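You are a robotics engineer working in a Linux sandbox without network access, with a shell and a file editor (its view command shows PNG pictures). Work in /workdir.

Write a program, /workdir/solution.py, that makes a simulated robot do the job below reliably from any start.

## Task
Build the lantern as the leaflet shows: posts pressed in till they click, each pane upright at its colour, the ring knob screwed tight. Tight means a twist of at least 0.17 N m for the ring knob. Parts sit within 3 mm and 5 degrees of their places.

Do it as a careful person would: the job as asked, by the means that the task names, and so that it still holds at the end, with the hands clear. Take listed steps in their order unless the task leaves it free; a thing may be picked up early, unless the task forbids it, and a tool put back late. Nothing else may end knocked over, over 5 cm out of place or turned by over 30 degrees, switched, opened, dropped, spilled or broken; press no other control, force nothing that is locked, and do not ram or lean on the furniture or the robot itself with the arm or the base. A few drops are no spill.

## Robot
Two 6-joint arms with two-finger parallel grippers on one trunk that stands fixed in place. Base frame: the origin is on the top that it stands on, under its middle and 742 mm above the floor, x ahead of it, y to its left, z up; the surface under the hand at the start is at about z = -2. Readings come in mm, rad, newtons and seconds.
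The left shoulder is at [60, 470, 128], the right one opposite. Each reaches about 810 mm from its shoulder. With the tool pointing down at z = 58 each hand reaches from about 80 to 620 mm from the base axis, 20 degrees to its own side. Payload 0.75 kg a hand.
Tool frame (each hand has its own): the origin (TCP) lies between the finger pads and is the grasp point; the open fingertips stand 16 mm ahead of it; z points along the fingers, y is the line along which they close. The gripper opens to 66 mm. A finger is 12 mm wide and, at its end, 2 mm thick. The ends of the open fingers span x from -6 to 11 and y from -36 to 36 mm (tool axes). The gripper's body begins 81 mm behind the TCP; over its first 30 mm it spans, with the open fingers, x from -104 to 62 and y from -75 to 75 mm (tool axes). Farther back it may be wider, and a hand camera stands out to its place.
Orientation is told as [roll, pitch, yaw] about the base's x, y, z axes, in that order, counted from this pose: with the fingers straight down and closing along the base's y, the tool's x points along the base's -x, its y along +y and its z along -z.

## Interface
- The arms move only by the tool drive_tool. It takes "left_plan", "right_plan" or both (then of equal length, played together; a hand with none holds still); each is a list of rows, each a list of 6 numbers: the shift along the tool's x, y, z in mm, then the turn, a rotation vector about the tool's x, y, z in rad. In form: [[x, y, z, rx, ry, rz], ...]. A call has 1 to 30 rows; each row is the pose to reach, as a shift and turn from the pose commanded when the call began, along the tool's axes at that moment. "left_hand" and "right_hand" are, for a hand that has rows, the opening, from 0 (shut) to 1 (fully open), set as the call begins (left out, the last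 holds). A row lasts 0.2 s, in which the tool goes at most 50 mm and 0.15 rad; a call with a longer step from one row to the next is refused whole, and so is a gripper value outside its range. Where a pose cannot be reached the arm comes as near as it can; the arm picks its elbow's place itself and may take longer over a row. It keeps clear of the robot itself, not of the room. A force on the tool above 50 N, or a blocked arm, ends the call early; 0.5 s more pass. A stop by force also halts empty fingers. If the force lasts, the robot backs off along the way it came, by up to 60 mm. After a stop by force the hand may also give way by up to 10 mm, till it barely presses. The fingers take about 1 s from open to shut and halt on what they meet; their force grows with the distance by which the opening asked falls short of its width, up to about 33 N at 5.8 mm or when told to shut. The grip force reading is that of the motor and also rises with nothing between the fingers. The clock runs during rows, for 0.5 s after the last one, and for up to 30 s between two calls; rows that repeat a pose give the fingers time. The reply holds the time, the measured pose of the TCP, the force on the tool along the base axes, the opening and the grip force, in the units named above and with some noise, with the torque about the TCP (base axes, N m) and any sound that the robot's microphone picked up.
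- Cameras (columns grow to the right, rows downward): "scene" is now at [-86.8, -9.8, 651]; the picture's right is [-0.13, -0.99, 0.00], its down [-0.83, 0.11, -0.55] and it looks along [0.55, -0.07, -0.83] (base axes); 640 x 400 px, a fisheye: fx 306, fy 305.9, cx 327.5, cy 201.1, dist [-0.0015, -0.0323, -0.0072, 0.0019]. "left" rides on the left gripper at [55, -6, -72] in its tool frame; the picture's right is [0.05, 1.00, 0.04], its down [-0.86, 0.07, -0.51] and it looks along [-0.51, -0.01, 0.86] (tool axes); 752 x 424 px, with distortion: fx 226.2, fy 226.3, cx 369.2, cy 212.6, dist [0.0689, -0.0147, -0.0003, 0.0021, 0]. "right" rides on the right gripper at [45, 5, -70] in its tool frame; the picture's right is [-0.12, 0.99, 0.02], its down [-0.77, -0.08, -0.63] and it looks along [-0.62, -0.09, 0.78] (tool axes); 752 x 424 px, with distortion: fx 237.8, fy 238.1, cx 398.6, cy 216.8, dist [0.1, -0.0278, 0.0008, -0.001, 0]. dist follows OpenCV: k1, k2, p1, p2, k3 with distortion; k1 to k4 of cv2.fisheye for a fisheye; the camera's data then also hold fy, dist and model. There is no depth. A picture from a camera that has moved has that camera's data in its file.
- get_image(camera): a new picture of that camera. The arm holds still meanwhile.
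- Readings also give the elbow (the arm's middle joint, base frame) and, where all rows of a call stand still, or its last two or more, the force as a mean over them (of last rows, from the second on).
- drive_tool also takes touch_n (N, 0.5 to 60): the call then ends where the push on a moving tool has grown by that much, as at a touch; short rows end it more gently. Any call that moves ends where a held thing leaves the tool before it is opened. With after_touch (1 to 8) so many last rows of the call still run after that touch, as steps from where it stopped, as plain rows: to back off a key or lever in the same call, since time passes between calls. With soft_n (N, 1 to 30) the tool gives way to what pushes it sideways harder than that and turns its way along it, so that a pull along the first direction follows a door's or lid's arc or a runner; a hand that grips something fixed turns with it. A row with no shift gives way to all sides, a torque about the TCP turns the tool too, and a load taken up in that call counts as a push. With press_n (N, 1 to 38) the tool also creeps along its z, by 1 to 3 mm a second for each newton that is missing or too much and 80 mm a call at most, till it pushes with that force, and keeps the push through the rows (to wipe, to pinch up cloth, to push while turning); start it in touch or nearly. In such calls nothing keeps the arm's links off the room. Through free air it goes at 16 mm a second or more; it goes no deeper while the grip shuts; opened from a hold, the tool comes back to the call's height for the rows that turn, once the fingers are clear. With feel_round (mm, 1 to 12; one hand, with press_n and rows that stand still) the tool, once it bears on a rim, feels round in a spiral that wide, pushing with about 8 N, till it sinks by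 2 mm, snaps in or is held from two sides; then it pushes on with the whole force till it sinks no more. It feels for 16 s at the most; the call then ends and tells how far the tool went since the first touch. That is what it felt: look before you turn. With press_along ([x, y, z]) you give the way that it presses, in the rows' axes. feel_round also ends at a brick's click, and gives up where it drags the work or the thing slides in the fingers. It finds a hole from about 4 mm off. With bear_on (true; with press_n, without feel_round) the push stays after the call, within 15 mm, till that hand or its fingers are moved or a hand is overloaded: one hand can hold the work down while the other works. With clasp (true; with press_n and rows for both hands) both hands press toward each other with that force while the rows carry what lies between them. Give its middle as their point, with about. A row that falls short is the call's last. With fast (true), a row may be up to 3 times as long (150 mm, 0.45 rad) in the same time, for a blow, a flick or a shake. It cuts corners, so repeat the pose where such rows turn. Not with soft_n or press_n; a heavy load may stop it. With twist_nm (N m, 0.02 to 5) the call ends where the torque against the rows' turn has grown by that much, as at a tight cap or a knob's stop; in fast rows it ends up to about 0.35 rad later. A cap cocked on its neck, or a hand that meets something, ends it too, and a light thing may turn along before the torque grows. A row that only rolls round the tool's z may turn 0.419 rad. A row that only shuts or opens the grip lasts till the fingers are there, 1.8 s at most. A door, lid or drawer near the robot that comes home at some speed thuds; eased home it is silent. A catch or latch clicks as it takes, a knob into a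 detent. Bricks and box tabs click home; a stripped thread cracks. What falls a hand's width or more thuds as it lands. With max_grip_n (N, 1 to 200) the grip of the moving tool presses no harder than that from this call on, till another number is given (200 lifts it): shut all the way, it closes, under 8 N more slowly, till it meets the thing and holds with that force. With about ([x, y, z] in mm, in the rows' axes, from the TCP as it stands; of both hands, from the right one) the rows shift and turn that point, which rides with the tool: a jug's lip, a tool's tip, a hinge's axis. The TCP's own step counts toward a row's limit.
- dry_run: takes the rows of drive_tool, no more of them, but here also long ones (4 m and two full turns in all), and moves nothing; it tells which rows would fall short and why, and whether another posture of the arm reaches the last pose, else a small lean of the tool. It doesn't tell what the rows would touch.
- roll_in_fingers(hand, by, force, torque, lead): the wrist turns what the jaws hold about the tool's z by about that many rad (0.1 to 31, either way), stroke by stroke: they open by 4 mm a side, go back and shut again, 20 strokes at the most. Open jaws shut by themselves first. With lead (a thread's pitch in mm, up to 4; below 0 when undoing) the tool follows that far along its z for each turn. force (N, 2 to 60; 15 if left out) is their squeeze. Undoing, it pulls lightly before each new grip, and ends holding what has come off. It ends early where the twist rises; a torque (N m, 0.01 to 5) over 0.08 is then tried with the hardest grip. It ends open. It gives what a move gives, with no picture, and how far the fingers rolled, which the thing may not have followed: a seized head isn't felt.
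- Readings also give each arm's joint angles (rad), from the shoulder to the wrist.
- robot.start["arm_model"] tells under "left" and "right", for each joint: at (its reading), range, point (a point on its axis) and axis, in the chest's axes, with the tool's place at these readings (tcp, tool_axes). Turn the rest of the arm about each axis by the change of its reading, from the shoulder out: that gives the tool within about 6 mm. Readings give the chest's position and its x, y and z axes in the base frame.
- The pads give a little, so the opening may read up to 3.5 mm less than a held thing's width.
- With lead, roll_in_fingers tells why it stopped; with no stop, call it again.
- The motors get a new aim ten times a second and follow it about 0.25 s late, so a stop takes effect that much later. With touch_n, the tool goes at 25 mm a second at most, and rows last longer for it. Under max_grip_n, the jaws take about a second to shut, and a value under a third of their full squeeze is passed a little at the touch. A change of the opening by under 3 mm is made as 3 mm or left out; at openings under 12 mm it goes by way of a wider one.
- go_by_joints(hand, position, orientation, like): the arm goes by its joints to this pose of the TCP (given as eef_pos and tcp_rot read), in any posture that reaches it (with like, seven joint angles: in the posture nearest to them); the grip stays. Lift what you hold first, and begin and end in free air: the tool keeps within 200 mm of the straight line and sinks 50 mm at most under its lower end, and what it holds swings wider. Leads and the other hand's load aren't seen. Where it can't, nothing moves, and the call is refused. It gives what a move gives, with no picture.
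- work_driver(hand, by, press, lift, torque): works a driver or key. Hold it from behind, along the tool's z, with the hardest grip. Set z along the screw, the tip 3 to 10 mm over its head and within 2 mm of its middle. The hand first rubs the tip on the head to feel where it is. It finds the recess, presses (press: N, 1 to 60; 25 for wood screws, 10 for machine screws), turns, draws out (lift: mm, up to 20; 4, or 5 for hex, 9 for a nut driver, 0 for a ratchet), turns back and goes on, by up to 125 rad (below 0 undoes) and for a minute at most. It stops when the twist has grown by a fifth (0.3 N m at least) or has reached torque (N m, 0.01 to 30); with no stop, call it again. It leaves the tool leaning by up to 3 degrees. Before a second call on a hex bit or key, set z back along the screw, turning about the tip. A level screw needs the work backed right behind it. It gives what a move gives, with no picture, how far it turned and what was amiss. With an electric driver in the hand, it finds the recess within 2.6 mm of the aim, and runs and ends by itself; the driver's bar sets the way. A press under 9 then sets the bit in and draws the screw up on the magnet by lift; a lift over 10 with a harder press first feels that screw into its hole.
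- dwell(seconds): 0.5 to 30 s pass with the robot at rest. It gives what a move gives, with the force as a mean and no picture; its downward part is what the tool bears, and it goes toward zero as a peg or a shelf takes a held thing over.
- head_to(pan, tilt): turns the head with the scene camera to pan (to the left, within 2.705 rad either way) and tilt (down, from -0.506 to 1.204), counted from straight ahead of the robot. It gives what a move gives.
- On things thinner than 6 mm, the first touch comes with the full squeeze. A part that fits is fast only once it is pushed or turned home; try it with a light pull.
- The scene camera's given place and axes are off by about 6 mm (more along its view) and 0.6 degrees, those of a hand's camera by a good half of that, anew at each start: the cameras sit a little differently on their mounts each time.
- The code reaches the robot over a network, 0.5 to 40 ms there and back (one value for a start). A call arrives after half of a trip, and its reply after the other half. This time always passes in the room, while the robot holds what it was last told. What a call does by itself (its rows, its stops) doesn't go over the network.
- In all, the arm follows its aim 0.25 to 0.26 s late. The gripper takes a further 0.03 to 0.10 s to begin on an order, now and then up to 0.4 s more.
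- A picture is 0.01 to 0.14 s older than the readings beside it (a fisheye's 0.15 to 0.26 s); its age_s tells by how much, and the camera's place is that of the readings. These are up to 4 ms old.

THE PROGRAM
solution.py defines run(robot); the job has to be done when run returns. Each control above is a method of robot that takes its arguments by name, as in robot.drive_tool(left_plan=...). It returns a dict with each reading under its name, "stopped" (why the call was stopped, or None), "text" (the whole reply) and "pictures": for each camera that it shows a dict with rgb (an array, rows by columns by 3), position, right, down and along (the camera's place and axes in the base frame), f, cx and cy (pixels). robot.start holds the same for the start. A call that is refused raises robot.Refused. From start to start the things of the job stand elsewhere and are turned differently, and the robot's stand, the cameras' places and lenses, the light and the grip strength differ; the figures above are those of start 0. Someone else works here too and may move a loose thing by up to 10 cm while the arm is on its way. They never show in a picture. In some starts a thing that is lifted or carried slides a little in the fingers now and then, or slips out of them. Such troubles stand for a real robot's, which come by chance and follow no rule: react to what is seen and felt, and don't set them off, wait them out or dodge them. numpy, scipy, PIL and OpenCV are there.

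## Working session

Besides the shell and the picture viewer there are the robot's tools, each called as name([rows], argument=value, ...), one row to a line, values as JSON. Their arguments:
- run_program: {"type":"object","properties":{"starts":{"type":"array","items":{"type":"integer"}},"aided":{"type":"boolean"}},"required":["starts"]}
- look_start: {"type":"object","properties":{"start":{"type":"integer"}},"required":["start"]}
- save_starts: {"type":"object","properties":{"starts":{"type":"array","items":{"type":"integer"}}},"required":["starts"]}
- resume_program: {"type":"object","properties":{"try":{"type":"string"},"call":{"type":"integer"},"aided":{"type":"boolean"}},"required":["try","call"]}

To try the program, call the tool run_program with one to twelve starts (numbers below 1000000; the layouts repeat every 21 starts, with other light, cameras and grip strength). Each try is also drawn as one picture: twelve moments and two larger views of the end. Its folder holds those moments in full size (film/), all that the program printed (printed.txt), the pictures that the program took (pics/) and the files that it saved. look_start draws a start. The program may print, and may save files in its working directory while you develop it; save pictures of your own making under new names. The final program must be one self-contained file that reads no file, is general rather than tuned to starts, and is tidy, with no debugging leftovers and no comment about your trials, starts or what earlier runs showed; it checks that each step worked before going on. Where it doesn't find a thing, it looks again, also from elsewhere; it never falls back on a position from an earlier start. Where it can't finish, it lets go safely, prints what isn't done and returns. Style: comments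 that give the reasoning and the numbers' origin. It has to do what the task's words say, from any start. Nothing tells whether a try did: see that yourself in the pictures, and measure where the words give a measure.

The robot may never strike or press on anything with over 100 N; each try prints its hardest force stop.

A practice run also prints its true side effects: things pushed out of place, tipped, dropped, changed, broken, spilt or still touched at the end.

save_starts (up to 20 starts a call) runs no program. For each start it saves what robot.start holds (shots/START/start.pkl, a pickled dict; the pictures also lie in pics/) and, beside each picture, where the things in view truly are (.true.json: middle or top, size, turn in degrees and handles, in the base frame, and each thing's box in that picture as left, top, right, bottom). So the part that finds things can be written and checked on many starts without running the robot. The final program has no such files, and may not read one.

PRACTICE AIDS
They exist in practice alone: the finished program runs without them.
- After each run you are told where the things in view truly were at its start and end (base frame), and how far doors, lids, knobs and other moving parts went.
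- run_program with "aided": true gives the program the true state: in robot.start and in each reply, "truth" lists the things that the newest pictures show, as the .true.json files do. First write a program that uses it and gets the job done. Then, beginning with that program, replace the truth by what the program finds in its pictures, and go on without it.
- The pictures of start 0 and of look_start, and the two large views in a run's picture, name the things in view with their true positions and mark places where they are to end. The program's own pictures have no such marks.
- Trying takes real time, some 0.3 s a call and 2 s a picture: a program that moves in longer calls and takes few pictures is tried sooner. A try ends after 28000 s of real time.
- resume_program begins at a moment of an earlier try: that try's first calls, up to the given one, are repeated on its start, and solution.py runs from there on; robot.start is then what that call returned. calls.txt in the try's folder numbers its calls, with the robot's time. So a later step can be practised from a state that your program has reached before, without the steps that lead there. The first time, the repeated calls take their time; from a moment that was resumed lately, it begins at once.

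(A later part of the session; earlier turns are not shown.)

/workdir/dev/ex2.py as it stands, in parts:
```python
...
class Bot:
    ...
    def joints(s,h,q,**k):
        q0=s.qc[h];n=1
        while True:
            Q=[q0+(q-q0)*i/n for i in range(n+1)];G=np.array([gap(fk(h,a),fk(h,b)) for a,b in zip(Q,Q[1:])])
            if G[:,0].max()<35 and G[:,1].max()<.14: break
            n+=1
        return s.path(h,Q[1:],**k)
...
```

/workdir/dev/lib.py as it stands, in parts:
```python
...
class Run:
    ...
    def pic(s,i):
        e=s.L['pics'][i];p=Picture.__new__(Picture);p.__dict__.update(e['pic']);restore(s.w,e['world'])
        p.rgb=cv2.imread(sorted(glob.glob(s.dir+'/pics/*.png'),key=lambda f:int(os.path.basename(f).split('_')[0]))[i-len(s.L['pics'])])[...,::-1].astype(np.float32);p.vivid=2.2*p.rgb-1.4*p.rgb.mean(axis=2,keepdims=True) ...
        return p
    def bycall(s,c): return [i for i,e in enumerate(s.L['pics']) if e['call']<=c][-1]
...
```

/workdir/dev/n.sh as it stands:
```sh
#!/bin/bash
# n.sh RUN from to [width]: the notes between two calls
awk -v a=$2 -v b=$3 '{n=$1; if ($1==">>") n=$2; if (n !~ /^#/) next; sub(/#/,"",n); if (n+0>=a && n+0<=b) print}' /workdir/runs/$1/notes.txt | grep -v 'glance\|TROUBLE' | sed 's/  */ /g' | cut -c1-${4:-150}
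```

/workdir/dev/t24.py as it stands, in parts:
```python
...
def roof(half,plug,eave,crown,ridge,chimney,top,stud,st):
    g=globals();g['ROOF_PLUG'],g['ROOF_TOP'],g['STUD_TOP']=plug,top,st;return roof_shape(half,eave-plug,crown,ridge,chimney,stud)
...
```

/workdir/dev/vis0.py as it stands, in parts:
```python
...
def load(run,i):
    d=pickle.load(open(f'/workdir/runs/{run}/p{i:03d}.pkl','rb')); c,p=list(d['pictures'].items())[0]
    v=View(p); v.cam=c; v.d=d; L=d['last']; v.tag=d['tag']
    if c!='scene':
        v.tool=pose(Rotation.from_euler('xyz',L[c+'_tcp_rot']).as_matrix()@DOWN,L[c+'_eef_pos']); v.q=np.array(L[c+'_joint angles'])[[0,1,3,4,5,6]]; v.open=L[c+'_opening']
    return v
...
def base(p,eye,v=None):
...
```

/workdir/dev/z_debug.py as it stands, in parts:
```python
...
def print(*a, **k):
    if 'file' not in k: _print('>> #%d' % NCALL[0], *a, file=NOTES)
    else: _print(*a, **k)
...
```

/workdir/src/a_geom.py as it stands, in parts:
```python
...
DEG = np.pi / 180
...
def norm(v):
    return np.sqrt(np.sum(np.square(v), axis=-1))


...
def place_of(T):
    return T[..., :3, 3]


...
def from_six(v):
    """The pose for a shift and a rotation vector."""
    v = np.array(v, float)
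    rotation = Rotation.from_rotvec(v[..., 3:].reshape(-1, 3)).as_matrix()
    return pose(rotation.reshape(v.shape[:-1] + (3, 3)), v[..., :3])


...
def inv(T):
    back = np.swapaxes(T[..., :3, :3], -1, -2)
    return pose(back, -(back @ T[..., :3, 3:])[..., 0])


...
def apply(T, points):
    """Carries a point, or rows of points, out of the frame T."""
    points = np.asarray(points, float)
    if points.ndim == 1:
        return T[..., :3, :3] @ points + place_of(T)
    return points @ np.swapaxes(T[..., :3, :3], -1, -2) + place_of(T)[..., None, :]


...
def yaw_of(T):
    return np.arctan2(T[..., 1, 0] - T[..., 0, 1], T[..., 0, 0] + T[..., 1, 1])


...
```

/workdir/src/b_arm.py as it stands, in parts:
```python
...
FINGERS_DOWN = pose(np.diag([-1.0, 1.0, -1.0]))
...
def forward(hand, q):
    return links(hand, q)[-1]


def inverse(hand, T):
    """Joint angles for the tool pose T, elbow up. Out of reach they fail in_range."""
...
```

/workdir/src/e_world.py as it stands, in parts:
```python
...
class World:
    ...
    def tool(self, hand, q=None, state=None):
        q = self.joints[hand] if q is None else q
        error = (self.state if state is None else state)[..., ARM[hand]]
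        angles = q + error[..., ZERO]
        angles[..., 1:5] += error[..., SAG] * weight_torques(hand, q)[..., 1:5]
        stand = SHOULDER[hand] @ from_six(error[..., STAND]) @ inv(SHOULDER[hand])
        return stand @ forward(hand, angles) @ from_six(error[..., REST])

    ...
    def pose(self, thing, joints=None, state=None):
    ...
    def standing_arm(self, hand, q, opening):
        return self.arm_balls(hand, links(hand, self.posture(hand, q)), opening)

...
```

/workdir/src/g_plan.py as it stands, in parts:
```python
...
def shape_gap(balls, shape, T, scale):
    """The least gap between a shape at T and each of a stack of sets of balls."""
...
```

run_program(starts=[75,76,77,78,79,80,81,82,83,64,69,86])

```text
start 75: the program ran to its end; ended at 1279 s after 694 calls; force stops 0; side effects: none; picture: runs/025_start75/film.png
truly, at the start (base frame, mm): lantern base middle [138.0, -162.0, 13.0], turned -61.0 degrees; lantern candle middle [361.0, -58.0, 31.0], turned -134.0 degrees; green pane middle [411.0, -180.0, 79.0], turned -4.0 degrees; yellow pane middle [404.0, -272.0, 79.0], turned -4.0 degrees; blue pane middle [408.0, -226.0, 79.0], turned -4.0 degrees; red pane middle [415.0, -134.0, 79.0], turned -4.0 degrees; top frame middle [282.0, 418.0, 2.0], turned 39.0 degrees; copper roof middle [328.0, -485.0, 37.0], turned -63.0 degrees; corner post middle [363.0, 267.0, 94.0], turned 79.0 degrees; corner post middle [351.0, 220.0, 94.0], turned -15.0 degrees; corner post middle [339.0, 174.0, 94.0], turned 75.0 degrees; corner post middle [326.0, 128.0, 94.0], turned 75.0 degrees; ring knob middle [227.0, 97.0, 5.0], turned -27.0 degrees; post holder middle [345.0, 197.0, 7.0], turned -105.0 degrees; pane holder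 middle [409.0, -205.0, 11.0], turned -94.0 degrees; lantern leaflet middle [586.0, 149.0, 133.0], turned -83.0 degrees
truly, at the end (base frame, mm): lantern base middle [138.0, -159.0, 13.0], turned -62.0 degrees; green pane middle [192.0, -129.0, 95.0], turned -62.0 degrees; blue pane middle [109.0, -105.0, 95.0], turned 28.0 degrees; top frame middle [138.0, -158.0, 180.0], turned 118.0 degrees; copper roof middle [138.0, -158.0, 221.0], turned 29.0 degrees; corner post middle [163.0, -76.0, 95.0], turned 118.0 degrees; corner post middle [55.0, -134.0, 95.0], turned -61.0 degrees; corner post middle [221.0, -184.0, 95.0], turned -60.0 degrees; corner post middle [113.0, -242.0, 95.0], turned 30.0 degrees; ring knob middle [138.0, -158.0, 279.0], turned -24.0 degrees

start 76: the program ran to its end; ended at 1466 s after 799 calls; force stops 0; side effects: none; picture: runs/025_start76/film.png
truly, at the start (base frame, mm): lantern base middle [200.0, 105.0, 11.0], turned -34.0 degrees; lantern candle middle [298.0, -93.0, 29.0], turned 59.0 degrees; green pane middle [410.0, -167.0, 75.0], turned -5.0 degrees; yellow pane middle [414.0, -123.0, 75.0], turned -5.0 degrees; blue pane middle [419.0, -78.0, 75.0], turned -5.0 degrees; red pane middle [423.0, -34.0, 75.0], turned -5.0 degrees; top frame middle [333.0, 392.0, 1.0], turned -92.0 degrees; copper roof middle [264.0, -313.0, 34.0], turned 63.0 degrees; corner post middle [405.0, 247.0, 90.0], turned 80.0 degrees; corner post middle [397.0, 202.0, 90.0], turned -108.0 degrees; corner post middle [389.0, 156.0, 90.0], turned 168.0 degrees; corner post middle [380.0, 111.0, 90.0], turned 89.0 degrees; ring knob middle [190.0, 256.0, 3.0], turned -2.0 degrees; post holder middle [393.0, 179.0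, 6.0], turned -100.0 degrees; pane holder middle [416.0, -102.0, 9.0], turned -95.0 degrees
truly, at the end (base frame, mm): lantern base middle [183.0, -50.0, 11.0], turned -34.0 degrees; green pane middle [216.0, 0.0, 91.0], turned 146.0 degrees; blue pane middle [134.0, -17.0, 91.0], turned 57.0 degrees; top frame middle [183.0, -50.0, 173.0], turned -124.0 degrees; copper roof middle [183.0, -50.0, 212.0], turned 55.0 degrees; corner post middle [166.0, 32.0, 90.0], turned 57.0 degrees; corner post middle [101.0, -67.0, 90.0], turned -34.0 degrees; corner post middle [265.0, -34.0, 90.0], turned 147.0 degrees; ring knob middle [183.0, -50.0, 268.0], turned -130.0 degrees

start 77: the program ran to its end; ended at 1507 s after 818 calls; force stops 0; side effects: none; picture: runs/025_start77/film.png
truly, at the start (base frame, mm): lantern base middle [369.0, -6.0, 8.0], turned 92.0 degrees; lantern candle middle [206.0, -72.0, 27.0], turned 59.0 degrees; green pane middle [395.0, -260.0, 74.0], turned 5.0 degrees; yellow pane middle [391.0, -215.0, 74.0], turned 5.0 degrees; blue pane middle [402.0, -351.0, 74.0], turned 5.0 degrees; red pane middle [398.0, -305.0, 74.0], turned 5.0 degrees; top frame middle [207.0, 284.0, -2.0], turned -169.0 degrees; copper roof middle [107.0, -222.0, 32.0], turned -171.0 degrees; corner post middle [392.0, 288.0, 89.0], turned -92.0 degrees; corner post middle [397.0, 241.0, 89.0], turned 104.0 degrees; corner post middle [402.0, 194.0, 89.0], turned 96.0 degrees; corner post middle [408.0, 147.0, 89.0], turned -80.0 degrees; ring knob middle [222.0, 32.0, 1.0], turned 127.0 degrees; pane holder middle [396.0, -285.0, 6.0], turned -85.0 degrees; post holder middle [400.0, 218.0, 3.0], turned -84.0 degrees; lantern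 leaflet middle [602.0, 7.0, 130.0], turned -82.0 degrees
truly, at the end (base frame, mm): lantern base middle [272.0, -114.0, 8.0], turned 102.0 degrees; green pane middle [212.0, -125.0, 90.0], turned -78.0 degrees; blue pane middle [283.0, -172.0, 90.0], turned 11.0 degrees; red pane middle [260.0, -54.0, 90.0], turned 11.0 degrees; top frame middle [271.0, -113.0, 174.0], turned 101.0 degrees; copper roof middle [271.0, -113.0, 214.0], turned 12.0 degrees; corner post middle [343.0, -161.0, 89.0], turned -78.0 degrees; corner post middle [224.0, -185.0, 89.0], turned 102.0 degrees; corner post middle [319.0, -42.0, 89.0], turned 103.0 degrees; corner post middle [200.0, -66.0, 89.0], turned 12.0 degrees; ring knob middle [271.0, -113.0, 272.0], turned -80.0 degrees; pane holder middle [396.0, -285.0, 6.0], turned -85.0 degrees

start 78: the program ran to its end; ended at 1390 s after 753 calls; force stops 0; side effects: none; picture: runs/025_start78/film.png
truly, at the start (base frame, mm): lantern base middle [288.0, -34.0, 17.0], turned -108.0 degrees; lantern candle middle [401.0, -94.0, 34.0], turned -122.0 degrees; green pane middle [323.0, -256.0, 81.0], turned 9.0 degrees; yellow pane middle [316.0, -213.0, 81.0], turned 9.0 degrees; blue pane middle [331.0, -300.0, 81.0], turned 9.0 degrees; red pane middle [338.0, -344.0, 81.0], turned 9.0 degrees; top frame middle [154.0, 136.0, 7.0], turned 174.0 degrees; copper roof middle [405.0, -454.0, 40.0], turned -78.0 degrees; corner post middle [374.0, 269.0, 95.0], turned 93.0 degrees; corner post middle [376.0, 222.0, 95.0], turned 93.0 degrees; corner post middle [378.0, 176.0, 95.0], turned -179.0 degrees; corner post middle [380.0, 130.0, 95.0], turned 93.0 degrees; ring knob middle [286.0, 95.0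, 9.0], turned -121.0 degrees; post holder middle [377.0, 199.0, 12.0], turned -87.0 degrees; lantern leaflet middle [584.0, -30.0, 141.0], turned -83.0 degrees; pane holder middle [327.0, -280.0, 15.0], turned -81.0 degrees
truly, at the end (base frame, mm): lantern base middle [249.0, -93.0, 17.0], turned -99.0 degrees; green pane middle [307.0, -102.0, 96.0], turned 81.0 degrees; yellow pane middle [190.0, -83.0, 96.0], turned 81.0 degrees; blue pane middle [258.0, -35.0, 96.0], turned -9.0 degrees; top frame middle [248.0, -94.0, 178.0], turned -99.0 degrees; copper roof middle [248.0, -94.0, 217.0], turned -10.0 degrees; corner post middle [298.0, -160.0, 95.0], turned 81.0 degrees; corner post middle [181.0, -142.0, 95.0], turned 81.0 degrees; corner post middle [316.0, -44.0, 95.0], turned 172.0 degrees; corner post middle [199.0, -26.0, 95.0], turned -99.0 degrees; ring knob middle [248.0, -94.0, 273.0], turned -107.0 degrees; pane holder middle [327.0, -280.0, 15.0], turned -81.0 degrees

start 79: the program ran to its end; ended at 1440 s after 779 calls; force stops 0; side effects: none; picture: runs/025_start79/film.png
truly, at the start (base frame, mm): lantern base middle [204.0, -47.0, 11.0], turned 81.0 degrees; lantern candle middle [421.0, -60.0, 29.0], turned 69.0 degrees; green pane middle [404.0, -242.0, 75.0], turned -53.0 degrees; yellow pane middle [298.0, -321.0, 75.0], turned -53.0 degrees; blue pane middle [369.0, -268.0, 75.0], turned -53.0 degrees; red pane middle [333.0, -295.0, 75.0], turned -53.0 degrees; top frame middle [410.0, 352.0, 1.0], turned 2.0 degrees; copper roof middle [280.0, -595.0, 34.0], turned 55.0 degrees; corner post middle [480.0, 164.0, 90.0], turned 76.0 degrees; corner post middle [468.0, 120.0, 90.0], turned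 72.0 degrees; corner post middle [457.0, 75.0, 90.0], turned -95.0 degrees; corner post middle [446.0, 30.0, 90.0], turned -21.0 degrees; ring knob middle [332.0, 59.0, 4.0], turned 55.0 degrees; pane holder middle [350.0, -283.0, 9.0], turned -143.0 degrees; lantern leaflet middle [627.0, -114.0, 133.0], turned -92.0 degrees; post holder middle [463.0, 97.0, 6.0], turned -104.0 degrees
truly, at the end (base frame, mm): lantern base middle [208.0, -84.0, 11.0], turned 81.0 degrees; green pane middle [150.0, -74.0, 91.0], turned -99.0 degrees; yellow pane middle [265.0, -93.0, 91.0], turned -99.0 degrees; red pane middle [217.0, -26.0, 91.0], turned -9.0 degrees; top frame middle [208.0, -84.0, 172.0], turned -10.0 degrees; copper roof middle [208.0, -85.0, 211.0], turned 80.0 degrees; corner post middle [159.0, -17.0, 90.0], turned 171.0 degrees; corner post middle [275.0, -35.0, 90.0], turned 82.0 degrees; corner post middle [140.0, -133.0, 90.0], turned -100.0 degrees; corner post middle [256.0, -151.0, 90.0], turned 81.0 degrees; ring knob middle [208.0, -85.0, 267.0], turned -66.0 degrees; pane holder middle [350.0, -283.0, 9.0], turned -143.0 degrees; folded red t-shirt middle [282.0, 749.0, 23.0], turned -95.0 degrees

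start 80: the program ran to its end; ended at 1328 s after 720 calls; force stops 0; side effects: none; picture: runs/025_start80/film.png
truly, at the start (base frame, mm): lantern base middle [241.0, -53.0, 7.0], turned -178.0 degrees; lantern candle middle [194.0, 57.0, 24.0], turned 10.0 degrees; green pane middle [297.0, -269.0, 68.0], turned 23.0 degrees; yellow pane middle [280.0, -230.0, 68.0], turned 23.0 degrees; blue pane middle [312.0, -305.0, 68.0], turned 23.0 degrees; red pane middle [328.0, -344.0, 68.0], turned 23.0 degrees; top frame middle [304.0, 303.0, -2.0], turned -154.0 degrees; copper roof middle [300.0, -558.0, 29.0], turned -52.0 degrees; corner post middle [469.0, 238.0, 82.0], turned 75.0 degrees; corner post middle [458.0, 195.0, 82.0], turned 75.0 degrees; corner post middle [446.0, 153.0, 82.0], turned -14.0 degrees; corner post middle [435.0, 110.0, 82.0], turned 75.0 degrees; ring knob middle [317.0, 109.0, 0.0], turned -171.0 degrees; post holder middle [452.0, 174.0, 3.0], turned -105.0 degrees; pane holder middle [304.0, -287.0, 5.0], turned -67.0 degrees; lantern leaflet middle [621.0, -105.0, 134.0], turned -95.0 degrees
truly, at the end (base frame, mm): lantern base middle [241.0, -52.0, 7.0], turned -178.0 degrees; green pane middle [243.0, -109.0, 83.0], turned 2.0 degrees; yellow pane middle [239.0, 4.0, 83.0], turned -178.0 degrees; red pane middle [185.0, -54.0, 83.0], turned 92.0 degrees; top frame middle [241.0, -53.0, 161.0], turned -178.0 degrees; copper roof middle [241.0, -52.0, 198.0], turned -89.0 degrees; corner post middle [183.0, 2.0, 83.0], turned -178.0 degrees; corner post middle [295.0, 6.0, 83.0], turned 3.0 degrees; corner post middle [187.0, -110.0, 83.0], turned 1.0 degrees; corner post middle [299.0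, -107.0, 83.0], turned 91.0 degrees; ring knob middle [241.0, -52.0, 252.0], turned -94.0 degrees; pane holder middle [304.0, -287.0, 5.0], turned -67.0 degrees

start 81: the program ran to its end; ended at 1452 s after 780 calls; force stops 0; side effects: none; picture: runs/025_start81/film.png
truly, at the start (base frame, mm): lantern base middle [288.0, -58.0, 16.0], turned 173.0 degrees; lantern candle middle [180.0, -251.0, 35.0], turned 38.0 degrees; green pane middle [405.0, -287.0, 86.0], turned -1.0 degrees; yellow pane middle [405.0, -335.0, 86.0], turned -1.0 degrees; blue pane middle [406.0, -238.0, 86.0], turned -1.0 degrees; red pane middle [404.0, -384.0, 86.0], turned -1.0 degrees; top frame middle [387.0, 332.0, 5.0], turned -168.0 degrees; copper roof middle [266.0, -560.0, 41.0], turned -125.0 degrees; corner post middle [508.0, 166.0, 103.0], turned 69.0 degrees; corner post middle [493.0, 117.0, 103.0], turned 161.0 degrees; corner post middle [479.0, 68.0, 103.0], turned 71.0 degrees; corner post middle [465.0, 19.0, 103.0], turned -116.0 degrees; ring knob middle [206.0, 109.0, 8.0], turned -36.0 degrees; pane holder middle [405.0, -313.0, 14.0], turned -91.0 degrees; post holder middle [486.0, 93.0, 11.0], turned -106.0 degrees; lantern leaflet middle [629.0, -113.0, 124.0], turned -96.0 degrees
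truly, at the end (base frame, mm): lantern base middle [209.0, -119.0, 16.0], turned 171.0 degrees; yellow pane middle [219.0, -55.0, 104.0], turned 171.0 degrees; red pane middle [145.0, -108.0, 104.0], turned 81.0 degrees; top frame middle [208.0, -119.0, 194.0], turned -9.0 degrees; copper roof middle [208.0, -119.0, 236.0], turned 80.0 degrees; corner post middle [155.0, -44.0, 103.0], turned 170.0 degrees; corner post middle [283.0, -65.0, 103.0], turned -98.0 degrees; corner post middle [134.0, -173.0, 103.0], turned -7.0 degrees; ring knob middle [208.0, -119.0, 298.0], turned 161.0 degrees; pane holder middle [405.0, -313.0, 14.0], turned -91.0 degrees

start 82: the program ran to its end; ended at 1438 s after 776 calls; force stops 0; side effects: none; picture: runs/025_start82/film.png
truly, at the start (base frame, mm): lantern base middle [241.0, 11.0, 9.0], turned -154.0 degrees; lantern candle middle [239.0, 136.0, 26.0], turned 20.0 degrees; green pane middle [231.0, -336.0, 71.0], turned 166.0 degrees; yellow pane middle [251.0, -254.0, 71.0], turned -14.0 degrees; blue pane middle [260.0, -216.0, 71.0], turned -14.0 degrees; red pane middle [240.0, -298.0, 71.0], turned 166.0 degrees; top frame middle [234.0, 413.0, 0.0], turned -11.0 degrees; copper roof middle [8.0, -246.0, 32.0], turned -65.0 degrees; corner post middle [435.0, 246.0, 85.0], turned -107.0 degrees; corner post middle [424.0, 203.0, 85.0], turned 75.0 degrees; corner post middle [412.0, 160.0, 85.0], turned 75.0 degrees; corner post middle [400.0, 118.0, 85.0], turned 68.0 degrees; ring knob middle [159.0, 184.0, 2.0], turned 60.0 degrees; lantern leaflet middle [531.0, -50.0, 129.0], turned -101.0 degrees; post holder middle [418.0, 182.0, 5.0], turned -105.0 degrees; pane holder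 middle [245.0, -276.0, 8.0], turned -104.0 degrees
truly, at the end (base frame, mm): lantern base middle [200.0, -49.0, 9.0], turned -152.0 degrees; green pane middle [227.0, -99.0, 86.0], turned 28.0 degrees; yellow pane middle [174.0, 1.0, 86.0], turned 28.0 degrees; blue pane middle [250.0, -23.0, 86.0], turned -62.0 degrees; red pane middle [150.0, -77.0, 86.0], turned -62.0 degrees; top frame middle [200.0, -50.0, 164.0], turned 28.0 degrees; copper roof middle [200.0, -50.0, 201.0], turned -63.0 degrees; corner post middle [223.0, 27.0, 85.0], turned -152.0 degrees; corner post middle [124.0, -26.0, 85.0], turned 118.0 degrees; corner post middle [277.0, -73.0, 85.0], turned 119.0 degrees; corner post middle [177.0, -126.0, 85.0], turned 118.0 degrees; ring knob middle [200.0, -50.0, 255.0], turned -128.0 degrees; pane holder middle [245.0, -277.0, 8.0], turned -104.0 degrees

start 83: the program ran to its end; ended at 1473 s after 834 calls; force stops 0; side effects: none; picture: runs/025_start83/film.png
truly, at the start (base frame, mm): lantern base middle [204.0, -25.0, 12.0], turned -54.0 degrees; lantern candle middle [193.0, 116.0, 28.0], turned -66.0 degrees; green pane middle [169.0, -181.0, 72.0], turned -26.0 degrees; yellow pane middle [149.0, -222.0, 72.0], turned -26.0 degrees; blue pane middle [115.0, -294.0, 72.0], turned 154.0 degrees; red pane middle [131.0, -259.0, 72.0], turned 154.0 degrees; top frame middle [431.0, 326.0, 2.0], turned 175.0 degrees; copper roof middle [-141.0, -257.0, 33.0], turned 167.0 degrees; corner post middle [437.0, 151.0, 86.0], turned -47.0 degrees; corner post middle [406.0, 120.0, 86.0], turned 46.0 degrees; corner post middle [376.0, 88.0, 86.0], turned -36.0 degrees; corner post middle [346.0, 57.0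, 86.0], turned 139.0 degrees; ring knob middle [102.0, 166.0, 4.0], turned -17.0 degrees; lantern leaflet middle [394.0, -167.0, 120.0], turned -120.0 degrees; post holder middle [391.0, 104.0, 7.0], turned -134.0 degrees; pane holder middle [141.0, -239.0, 10.0], turned -116.0 degrees
truly, at the end (base frame, mm): lantern base middle [206.0, -43.0, 12.0], turned -54.0 degrees; yellow pane middle [161.0, -75.0, 86.0], turned 126.0 degrees; blue pane middle [174.0, 2.0, 86.0], turned -144.0 degrees; top frame middle [206.0, -44.0, 163.0], turned 125.0 degrees; copper roof middle [206.0, -44.0, 200.0], turned -56.0 degrees; corner post middle [219.0, 34.0, 86.0], turned -54.0 degrees; corner post middle [129.0, -31.0, 86.0], turned 125.0 degrees; corner post middle [284.0, -56.0, 86.0], turned -144.0 degrees; corner post middle [194.0, -121.0, 86.0], turned -144.0 degrees; ring knob middle [206.0, -44.0, 253.0], turned 76.0 degrees; lantern leaflet middle [394.0, -167.0, 120.0], turned -120.0 degrees

start 64: the program ran to its end; ended at 1347 s after 705 calls; force stops 1, the hardest at 50 N; side effects: none; picture: runs/025_start64/film.png
truly, at the start (base frame, mm): lantern base middle [217.0, -113.0, 14.0], turned -72.0 degrees; lantern candle middle [495.0, 283.0, 32.0], turned -132.0 degrees; green pane middle [431.0, -217.0, 80.0], turned 8.0 degrees; yellow pane middle [437.0, -263.0, 80.0], turned 8.0 degrees; blue pane middle [418.0, -126.0, 80.0], turned 8.0 degrees; red pane middle [424.0, -171.0, 80.0], turned 8.0 degrees; top frame middle [165.0, 279.0, 3.0], turned 104.0 degrees; copper roof middle [467.0, -458.0, 38.0], turned 110.0 degrees; corner post middle [385.0, 167.0, 95.0], turned 175.0 degrees; corner post middle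 [386.0, 119.0, 95.0], turned 91.0 degrees; corner post middle [387.0, 71.0, 95.0], turned -90.0 degrees; corner post middle [388.0, 23.0, 95.0], turned 91.0 degrees; ring knob middle [206.0, 63.0, 6.0], turned -66.0 degrees; pane holder middle [428.0, -196.0, 11.0], turned -82.0 degrees; post holder middle [387.0, 95.0, 8.0], turned -89.0 degrees; lantern leaflet middle [610.0, -18.0, 124.0], turned -89.0 degrees
truly, at the end (base frame, mm): lantern base middle [219.0, -111.0, 14.0], turned -72.0 degrees; green pane middle [277.0, -92.0, 96.0], turned 108.0 degrees; yellow pane middle [161.0, -130.0, 96.0], turned -72.0 degrees; blue pane middle [200.0, -53.0, 96.0], turned 18.0 degrees; red pane middle [238.0, -170.0, 96.0], turned 18.0 degrees; top frame middle [219.0, -112.0, 182.0], turned -162.0 degrees; copper roof middle [219.0, -111.0, 222.0], turned -162.0 degrees; corner post middle [180.0, -189.0, 96.0], turned -161.0 degrees; corner post middle [297.0, -150.0, 96.0], turned 110.0 degrees; corner post middle [142.0, -72.0, 96.0], turned -72.0 degrees; corner post middle [258.0, -34.0, 96.0], turned 108.0 degrees; ring knob middle [219.0, -111.0, 281.0], turned -49.0 degrees

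start 69: the program ran to its end; ended at 1558 s after 797 calls; force stops 0; side effects: none; picture: runs/025_start69/film.png
truly, at the start (base frame, mm): lantern base middle [277.0, 7.0, 15.0], turned 169.0 degrees; lantern candle middle [115.0, 57.0, 33.0], turned 125.0 degrees; green pane middle [288.0, -306.0, 81.0], turned 176.0 degrees; yellow pane middle [294.0, -219.0, 81.0], turned -4.0 degrees; blue pane middle [291.0, -261.0, 81.0], turned -4.0 degrees; red pane middle [297.0, -174.0, 81.0], turned 176.0 degrees; top frame middle [279.0, 410.0, 5.0], turned 7.0 degrees; copper roof middle [62.0, -233.0, 39.0], turned 152.0 degrees; corner post middle [455.0, 238.0, 96.0], turned -25.0 degrees; corner post middle [435.0, 195.0, 96.0], turned -124.0 degrees; corner post middle [415.0, 152.0, 96.0], turned -24.0 degrees; corner post middle [395.0, 109.0, 96.0], turned 65.0 degrees; ring knob middle [284.0, 178.0, 8.0], turned 120.0 degrees; lantern leaflet middle [540.0, -96.0, 141.0], turned -103.0 degrees; pane holder middle [293.0, -240.0, 13.0], turned -94.0 degrees; post holder middle [425.0, 174.0, 10.0], turned -115.0 degrees
truly, at the end (base frame, mm): lantern base middle [139.0, -60.0, 15.0], turned 156.0 degrees; yellow pane middle [164.0, -5.0, 97.0], turned 156.0 degrees; blue pane middle [194.0, -85.0, 97.0], turned -114.0 degrees; red pane middle [84.0, -35.0, 97.0], turned -114.0 degrees; top frame middle [138.0, -61.0, 181.0], turned -24.0 degrees; copper roof middle [139.0, -61.0, 221.0], turned 154.0 degrees; corner post middle [109.0, 20.0, 96.0], turned -24.0 degrees; corner post middle [219.0, -30.0, 96.0], turned 156.0 degrees; corner post middle [59.0, -90.0, 96.0], turned -24.0 degrees; corner post middle [169.0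, -141.0, 96.0], turned 66.0 degrees; ring knob middle [139.0, -61.0, 279.0], turned 67.0 degrees; pane holder middle [293.0, -240.0, 13.0], turned -94.0 degrees

start 86: the program ran to its end; ended at 1452 s after 791 calls; force stops 0; side effects: none; picture: runs/025_start86/film.png
truly, at the start (base frame, mm): lantern base middle [214.0, -148.0, 13.0], turned 175.0 degrees; lantern candle middle [176.0, 11.0, 31.0], turned -14.0 degrees; green pane middle [415.0, -258.0, 77.0], turned 162.0 degrees; yellow pane middle [428.0, -220.0, 77.0], turned 162.0 degrees; blue pane middle [401.0, -301.0, 77.0], turned -18.0 degrees; red pane middle [387.0, -343.0, 77.0], turned -18.0 degrees; top frame middle [177.0, 181.0, 3.0], turned 177.0 degrees; copper roof middle [419.0, -540.0, 36.0], turned 0.0 degrees; corner post middle [443.0, 207.0, 92.0], turned 98.0 degrees; corner post middle [450.0, 161.0, 92.0], turned 98.0 degrees; corner post middle [456.0, 115.0, 92.0], turned 178.0 degrees; corner post middle [463.0, 69.0, 92.0], turned 9.0 degrees; ring knob middle [436.0, -50.0, 5.0], turned 90.0 degrees; post holder middle [453.0, 138.0, 8.0], turned -82.0 degrees; pane holder middle [408.0, -281.0, 11.0], turned -108.0 degrees; lantern leaflet middle [631.0, -135.0, 133.0], turned -96.0 degrees
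truly, at the end (base frame, mm): lantern base middle [215.0, -150.0, 13.0], turned 176.0 degrees; yellow pane middle [219.0, -90.0, 93.0], turned 176.0 degrees; red pane middle [156.0, -145.0, 93.0], turned -94.0 degrees; top frame middle [215.0, -150.0, 176.0], turned -95.0 degrees; copper roof middle [214.0, -150.0, 215.0], turned 84.0 degrees; corner post middle [151.0, -205.0, 92.0], turned 84.0 degrees; corner post middle [278.0, -95.0, 92.0], turned 176.0 degrees; corner post middle [160.0, -86.0, 92.0], turned -6.0 degrees; ring knob middle [214.0, -150.0, 272.0], turned 150.0 degrees; pane holder middle [408.0, -281.0, 11.0], turned -108.0 degrees
```

```bash
cd /workdir/dev; cat > sum.sh <<'E'
#!/bin/bash
# sum.sh RUNPREFIX [width]: one line for each start (notes.txt of a debug build, else printed.txt)
for d in /workdir/runs/$1_*; do echo -n "${d##*start}: "; (if [ -f $d/notes.txt ]; then grep '^>>' $d/notes.txt | cut -c4-; grep -A30 '^  #[0-9]* Traceback' $d/notes.txt | tail -3; else cat $d/printed.txt; fi) | sed 's/trying again: /!/; s/.*the ring knob took a twist of \(....\).*/twist \1/; s/.*sliding the base.*/slide/; s/.*moving the \(.*\) to a handier.*/mv \1/; s/.*the roof is \(...\) mm.*/off \1/; s/.*looking from elsewhere: no free way for the \(.\).*/nfw-\1/; s/.*The lantern is built./BUILT/' | tr '\n' ';' | cut -c1-${2:-420}; echo; done | grep .
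E
./sum.sh 025; grep "base at" ../runs/025_*/notes.txt | sed 's/.*\[\(.*\)\]$/\1/' | tr -s ' \n' ' '
```

```text
64: nfw-r;nfw-r;#158 going on without another view: the right camera cannot get a view;mv candle;twist 0.48;#681 looking from elsewhere: the left arm was stopped: stopped in row 5 (right hand): the force on the tool passed its limit at 50 N (the readings are from after the stop); the commanded pose is now the measured one;off 1.8;off 1.3;off 0.7;BUILT;
69: #48 !the ring knob has been moved;mv candle;slide;nfw-r;twist 0.50;off 0.9;BUILT;
75: nfw-r;twist 0.50;off 0.9;BUILT;
76: slide;#173 !the post 2 has not clicked;mv candle;twist 0.45;off 2.4;off 0.3;BUILT;
77: mv candle;slide;slide;#100 !the base has been moved;slide;#208 !the post 2 has not clicked;twist 0.49;off 2.0;off 0.8;BUILT;
78: #45 !the roof has been moved;slide;twist 0.51;off 1.2;BUILT;
79: slide;slide;#130 !the post 1 has not clicked;#531 !the top frame has been moved;#533 looking for the top frame;twist 0.44;off 0.4;BUILT;
80: twist 0.47;off 3.0;off 0.4;BUILT;
81: slide;twist 0.57;off 2.0;off 0.3;BUILT;
82: slide;#58 !the base has been moved;slide;twist 0.57;off 1.7;off 1.0;BUILT;
83: slide;#148 !the post 2 is not where it was;#542 !the yellow pane has not stayed in its place;twist 0.51;off 0.6;BUILT;
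86: #201 !the post 3 has not clicked;nfw-r;mv ring knob;twist 0.43;off 0.7;BUILT;
1.25 0.05 4.27 0.02 4.44 0.02 0.12 0.04 0.43 0.04 4.2 0. 3.13 0. 0.55 0.02 3.13 0.01 2.64 0.01 
```

```bash
cd /workdir/dev; cat > t42.py <<'E'
from lib import *
L=pickle.load(open('/workdir/runs/025_start64/log.pkl','rb'))
for i in range(674,688):
    c,k,r=L['calls'][i]
    if 'left_eef_pos' in r: print(i+1,c[:2],[(a[0],len(b)) for a,b in k.items() if 'plan' in a],'L',r['left_eef_pos'],np.round(r['left_contact_force']),'R',r['right_eef_pos'],np.round(r['right_contact_force']))
E
python t42.py; python show.py 025_start64 -683 -685;  ./n.sh 025_start83 135 152 130 | grep -v "^ *File\|^    \|MARK\|TROUBLE" | head -20; ./n.sh 025_start83 530 566 130 | grep "seen\|final\|miss\|down"
```

```text
675 dr [('r', 3)] L [304.2, 471.7, 378.8] [-2.  1. -0.] R [222.2, -108.3, 292.7] [ 1.  0. 14.]
676 dr [('r', 6)] L [304.2, 471.7, 378.8] [-1.  0.  0.] R [222.2, -108.2, 292.7] [-0. -2.  1.]
678 dr [('l', 2)] L [304.2, 471.7, 378.8] [-2.  1. -3.] R [222.2, -108.2, 292.7] [-1. -3. -0.]
679 dr [('l', 23)] L [115.2, -3.0, 213.0] [-0. -0.  5.] R [222.3, -108.3, 292.7] [-1. -3.  2.]
681 dr [('l', 28)] L [137.8, 9.8, 219.7] [ 1. -5.  4.] R [223.2, -109.5, 296.0] [0. 0. 1.]
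682 dr [('l', 24)] L [281.4, 47.6, 123.3] [-5.  7.  2.] R [223.2, -109.5, 296.0] [1. 1. 3.]
683 go [] L [282.1, 47.4, 123.3] [ 5. -4.  1.] R [223.2, -109.5, 296.0] [-0.  1.  2.]
685 go [] L [282.1, 47.4, 123.3] [ 4. -4.  1.] R [223.3, -107.8, 295.1] [ -3. -10. -10.]
686 go [] L [282.1, 47.4, 123.3] [ 4. -3.  0.] R [223.5, -107.5, 295.9] [-0. -2. -6.]
687 go [] L [282.1, 47.4, 123.3] [ 4. -4.  0.] R [223.1, -107.7, 295.2] [4. 9. 4.]
688 dr [('l', 11)] L [303.2, 2.1, 169.7] [-8. 10. -3.] R [223.1, -107.7, 295.1] [5. 9. 4.]
 #135 seen [-0.29 0.2 -0.15] in hand [-0.93 0.1 0.25 -0.08 0.56 0.09]
 #140 final True 0.12769134767759205 [-0.26 0.19 0.13 0.07 0.24 -1.75]
 #143 pick post 2 left 9.2
 #146 miss post 2 pic 49 left m0.52 n132 s6
 #148 miss post 2 pic 50 left m0.55 n44 s14
 #148 miss post 2 pic 50 left m0.53 n32 s9
 #148 miss post 2 pic 50 left m0.53 n32 s2
>> #148 trying again: the post 2 is not where it was
 #150 pick post 2 left 9.2
 #530 miss post 2 pic 196 right m0.43 n56 s0
 #533 down 4.9 [ 0.11 0.03 4.93 0.11 -0.12 4.66] [0.1 1.1 3.1]
 #534 down -0.7 [-0.97 0.89 2.4 -0.97 0.82 2.83] [ 1.6 5.9 10.1]
 #535 down -3.2 [-1.27 0.66 2.39 -1.27 0.78 2.82] [ -3.7 -13.6 5.3]
 #537 miss post 1 pic 197 left m0.30 n33 s0
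 #537 seen [-0.28 0.47 1.7 -0.28 0.63 1.21] in hand [ 2.74 0.12 -2.39 0.61 -1.08 0.37]
 #542 miss post 1 pic 199 left m0.35 n37 s1
 #542 final True 3.1489672533727457 [-0.08 0.75 2.7 0.15 -0.13 -0.13]
 #557 down -1.0 [-0.68 0.34 2.22 -0.68 0.2 2.4 ] [ -3.3 -11.6 2.1]
 #558 down -3.5 [-1.34 1.21 1.83 -1.33 0.96 2.6 ] [ 0.4 2.4 16.4]
 #560 miss post 1 pic 205 left m0.24 n34 s1
 #560 seen [-0.24 1.12 -0.39 -0.24 1.52 -0.45] in hand [-0.02 0.04 2.03 -0.02 -0.58 0.28]
 #565 miss post 1 pic 207 left m0.24 n34 s3
 #565 final True -0.4597567467103012 [ 0. 0.04 -0.46 -0.02 -0.09 -0.08]
```

View /workdir/v/a.png

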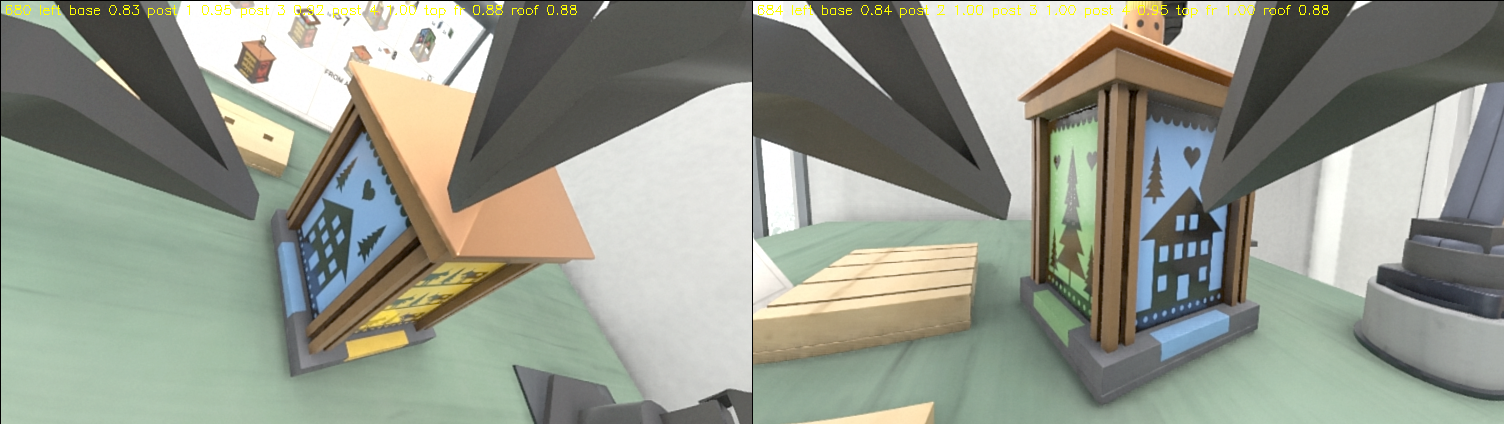

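```bash
cd /workdir/dev; sed -n '1,/^def sharpness/p' ../src/g_plan.py; sed -n '/^LINK_BALLS/,$p' ../src/b_arm.py; grep -n "def hand_balls" -B6 -A22 ../src/*.py | cut -d- -f3- | head -50
```

```text
# ----------------------------------------------------------------------------
# Free space, ways through it, and places to look from
# ----------------------------------------------------------------------------


class Trouble(Exception):
    """A step cannot go on as planned."""


class Missing(Trouble):
    def __init__(self, thing):
        super().__init__(f"the {thing.name} is not where it was")
        self.thing = thing


STAND_SHAPE, ROOM_SHAPE = stand_shape(), room_shape()


def shape_balls(shape, scale):
    """A thing in the hand collides as its edges do."""
    return np.vstack([np.c_[shape.points, abs(shape.radii)][::3], np.pad(shape.corners[::2], ((0, 0), (0, 1)))]) * scale


def ball_gap(balls, others):
    """The least gap between two sets of balls, for each of a stack of the first."""
    a, b = balls[..., :3], others[..., :3]
    squares = np.sum(a * a, axis=-1)[..., None] + np.sum(b * b, axis=-1)[..., None, :] - 2 * a @ np.swapaxes(b, -1, -2)
    return (np.sqrt(abs(squares)) - balls[..., 3:] - others[..., None, :, 3]).min(axis=(-1, -2))


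def shape_gap(balls, shape, T, scale):
    """The least gap between a shape at T and each of a stack of sets of balls."""
    points, radii = apply(inv(T), balls[..., :3]) / scale, balls[..., 3]
    gaps = np.maximum(shape.corners.min(axis=0) - points, points - shape.corners.max(axis=0)).max(axis=-1)
    near = gaps < radii + 40
    gaps[near] = shape.distance(points[near])
    return (gaps * scale - radii).min(axis=-1)


class Space:
    """The room that one arm has, as things and the other arm stand now."""

    def __init__(self, world, hand, opening=None, ignore=(), loaded=True, alone=False):
        self.world, self.hand = world, hand
        self.opening = world.openings[hand] if opening is None else opening
        things = [t for t in world.known() if t not in ignore and t.parent not in ((hand, OTHER[hand]) if alone else (hand,))]
        self.solids = [(t.shape, world.pose(t), world.size(t)) for t in things]
        if world.table_end is not None:
            self.solids.append((ROOM_SHAPE, world.table_end, 1.0))
        self.balls = POLE_BALLS
        if not alone:
            self.balls = np.vstack([POLE_BALLS, world.standing_arm(OTHER[hand], None, world.openings[OTHER[hand]])])
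        self.load, held = np.zeros((0, 4)), world.held(hand)
        if held and loaded:
            self.load = carried(inv(world.tool(hand)) @ world.pose(held), shape_balls(held.shape, world.scale))

    def clearance(self, q):
        """For rows of joint angles, the gap to the nearest obstacle; -99 where they are out of range."""
        result = np.full(len(q), -99.0)
        usable = np.flatnonzero(in_range(q) & in_range(q - self.world.state[ARM[self.hand]][ZERO]))
        for start in range(0, len(usable), 300):
            rows = usable[start:start + 300]
            frames = links(self.hand, q[rows])
            balls = np.concatenate([self.world.arm_balls(self.hand, frames, self.opening),
                                    carried(frames[-1], self.load)], axis=1)
            # The robot refuses to come close to itself, so its own parts count as larger.
            gaps = [(balls[..., 2] - balls[..., 3]).min(axis=1) - self.world.table, ball_gap(balls, self.balls) - 16,
                    shape_gap(balls[:, 6:], STAND_SHAPE, np.eye(4), 1.0) - 22, ball_gap(balls[:, 16:], balls[:, :11])]
            result[rows] = np.min(gaps + [shape_gap(balls, *solid) for solid in self.solids], axis=0)
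        return result

    def room(self, poses):
        """The clearance for any stack of tool poses."""
        return self.clearance(inverse(self.hand, poses).reshape(-1, 6)).reshape(poses.shape[:-2])

    def between(self, a, b, step):
        """Joint angles from a to b, so close that the tool goes at most a step (and 0.11 rad) from one to the next."""
        tools = forward(self.hand, np.linspace(a, b, 9))
        distances, angles = gap(tools[:-1], tools[1:])
        return np.linspace(a, b, 2 + int(8 * max(distances.max() / step, angles.max() / min(step / 150, 0.11))))

    def route(self, goal):
        """Corner points of a free way to the goal: the shortest path through random postures.

        Legs are checked only once they are on that path. The way keeps as wide a margin as can
        be had, except near its ends.
        """
        start = np.clip(self.world.posture(self.hand), LOWEST + 0.001, HIGHEST - 0.001)
        ends = np.array([start, goal])
        tools, room = forward(self.hand, ends), self.clearance(ends)
        lifted = inverse(self.hand, shift(z=np.array([[40], [90], [150], [220]])) @ tools).reshape(-1, 6)
        drawn_in = inverse(self.hand, tools @ shift(z=np.array([[-50], [-120]]))).reshape(-1, 6)
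        mixed = start + RANDOM.uniform(-0.2, 1.2, (500, 1)).clip(0, 1) * (goal - start)
        mixed += RANDOM.normal((0, -0.3, 0, 0, 0, 0), (0.25, 0.3, 0.4, 0.3, 0.35, 0.4), (500, 6)) * RANDOM.uniform(0.2, 1.5, (500, 1))
        nodes = np.vstack([lifted, drawn_in, mixed])
        spare = self.clearance(nodes)

        def free(a, b, margin):
            q = self.between(a, b, 12)
            distances, angles = gap(tools[:, None], forward(self.hand, q))
            needed = np.minimum(margin, (room[:, None] - 1.5 + 0.15 * (distances + 60 * angles)).min(axis=0))
            return np.all(self.clearance(q) >= needed)

        for margin in (35, 18, 8):
            points = np.vstack([ends, nodes[spare > margin][:120]])
            cost = norm((points[:, None] - points) * [450, 450, 350, 150, 200, 100]) + 30
            passed = set()
            for _ in range(150):
                before = dijkstra(cost, indices=0, return_predecessors=True)[1]
                if before[1] < 0:
                    break
                path = [1]
                while path[0]:
                    path.insert(0, before[path[0]])
                for leg in set(zip(path, path[1:])) - passed:
                    if not free(points[leg[0]], points[leg[1]], margin):
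                        cost[leg] = cost[leg[::-1]] = np.inf
                        cost[[node for node in leg if node > 1]] += 25  # its other legs are likely blocked too
                        break
                    passed.add(leg)
                else:
                    return points[path]
        raise Trouble(f"no free way for the {self.hand} arm")


def sharpness(world, things, focus, radius, hand, picture, tools):
LINK_BALLS = {1: beads((0, 0, 60, 44), (0, 0, 300, 32), 6),
              2: beads((0, 0, 0, 46), (0, 0, 300, 35), 8),
              4: beads((0, 0, 35, 36), (-15, 0, 55, 36), 2)}
POLE_BALLS = beads((0, 0, 60, 32), (-140, 0, 620, 40), 15)  # the pole that carries the head


def carried(T, balls):
    """Balls carried out of the frame T."""
    middles = apply(T, balls[:, :3])
    return np.concatenate([middles, np.broadcast_to(balls[:, 3:], middles.shape[:-1] + (1,))], axis=-1)



def beads(first, last, count):
    """A row of balls, each as x, y, z and radius."""
    return np.linspace(first, last, count)


../src/b_arm.py:63:def hand_balls(opening, lens):
    """Balls that fill the gripper, in the tool's frame; lens is where its camera sits."""
    finger = np.vstack([beads((5.5, 1.5, 14, 2.5), (11, 10.5, -22, 8), 7),
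                        beads((0, 1.5, 14, 2.5), (-9, 10.5, -22, 8), 7),
                        beads((11, 15, -34, 11), (11, 16, -60, 14), 3),
                        beads((-12, 15, -34, 11), (-18, 16, -60, 14), 3)]) + [0, opening / 2, 0, 0]
    return np.vstack([finger, finger * [1, -1, 1, 1],
                      beads((8, -56, -90, 21), (8, 56, -90, 21), 5),
                      beads((-18, -56, -90, 21), (-18, 56, -90, 21), 5),
                      beads((0, 0, -122, 32), (-80, 0, -120, 30), 3),
                      beads((32, 0, -88, 10), (lens[0] + 5, lens[1], lens[2] - 10, 15), 2)])


LINK_BALLS = {1: beads((0, 0, 60, 44), (0, 0, 300, 32), 6),
              2: beads((0, 0, 0, 46), (0, 0, 300, 35), 8),
              4: beads((0, 0, 35, 36), (-15, 0, 55, 36), 2)}
POLE_BALLS = beads((0, 0, 60, 32), (-140, 0, 620, 40), 15)  # the pole that carries the head


def carried(T, balls):
    """Balls carried out of the frame T."""
    middles = apply(T, balls[:, :3])
    return np.concatenate([middles, np.broadcast_to(balls[:, 3:], middles.shape[:-1] + (1,))], axis=-1)
```

```bash
cd /workdir/dev; cat > t43.py <<'E'
from lib import *
r=Run('025_start64');w,j=r.w,r.j;r.pic(r.bycall(680));c,k,rep=r.L['calls'][680]
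T0=forward('left',w.joints['left']);rows=T0@from_six(np.array([[0]*6]+k['left_plan']))
R=w.standing_arm('right',None,w.openings['right']);print(len(R), 'right yaw',yaw_of(w.tool('right')@FINGERS_DOWN)/DEG)
for T in rows[:9]:
    Lb=w.standing_arm('left',inverse('left',T),66.);D=norm(Lb[:,None,:3]-R[:,:3])-Lb[:,3:]-R[:,3];a,b=np.unravel_index(D.argmin(),D.shape)
    print(place_of(T).round(),'gap %.0f'%D.min(),a,apply(inv(w.tool('left',inverse('left',T))),Lb[a,:3]).round(),b,apply(inv(w.tool('right')),R[b,:3]).round(),'roof %.0f'%shape_gap(Lb,j.roof.shape,w.pose(j.roof),w.scale))
print(rep['text'][-500:])
E
python t43.py; ls ../runs/025_start64/film | tr '\n' ' '
```

```text
71 right yaw 131.47882400099485
[115.  -3. 213.] gap 72 61 [-18. -56. -90.] 68 [ -80.   -0. -120.] roof 30
[119.  -8. 233.] gap 55 61 [-18. -56. -90.] 68 [ -80.   -0. -120.] roof 46
[129.   0. 234.] gap 53 61 [-18. -56. -90.] 68 [ -80.   -0. -120.] roof 41
[137.   9. 233.] gap 53 61 [-18. -56. -90.] 68 [ -80.   -0. -120.] roof 45
[145.  17. 231.] gap 55 61 [-18. -56. -90.] 68 [ -80.   -0. -120.] roof 41
[152.  26. 230.] gap 57 61 [-18. -56. -90.] 68 [ -80.   -0. -120.] roof 41
[158.  35. 230.] gap 60 61 [-18. -56. -90.] 68 [ -80.   -0. -120.] roof 42
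[162.  44. 230.] gap 64 61 [-18. -56. -90.] 68 [ -80.   -0. -120.] roof 48
[167.  53. 230.] gap 68 61 [-18. -56. -90.] 68 [ -80.   -0. -120.] roof 55
: 32.0
right_joint angles: [1.183, 0.148, 0.0, 1.155, -0.079, 1.822, -1.203]
right_elbow: [98.9, -374.1, 415.9]
left joints allow a turn about the tool's z of: [4.538, -1.571]
chest position: [0.1, 0.1, 128.2]
chest axes: [[1.0, 0.0, 0.0], [0.0, 1.0, 0.0], [0.0, 0.0, 1.0]]
head pan, tilt: [0.0, 0.981]
stops so far: 1, the hardest at 50 N
stopped in row 5 (right hand): the force on the tool passed its limit at 50 N (the readings are from after the stop); the commanded pose is now the measured one
00_0s.png 01_59s.png 02_117s.png 03_164s.png 04_254s.png 05_376s.png 06_554s.png 07_675s.png 08_822s.png 09_935s.png 10_1120s.png 11_1347s.png 
```

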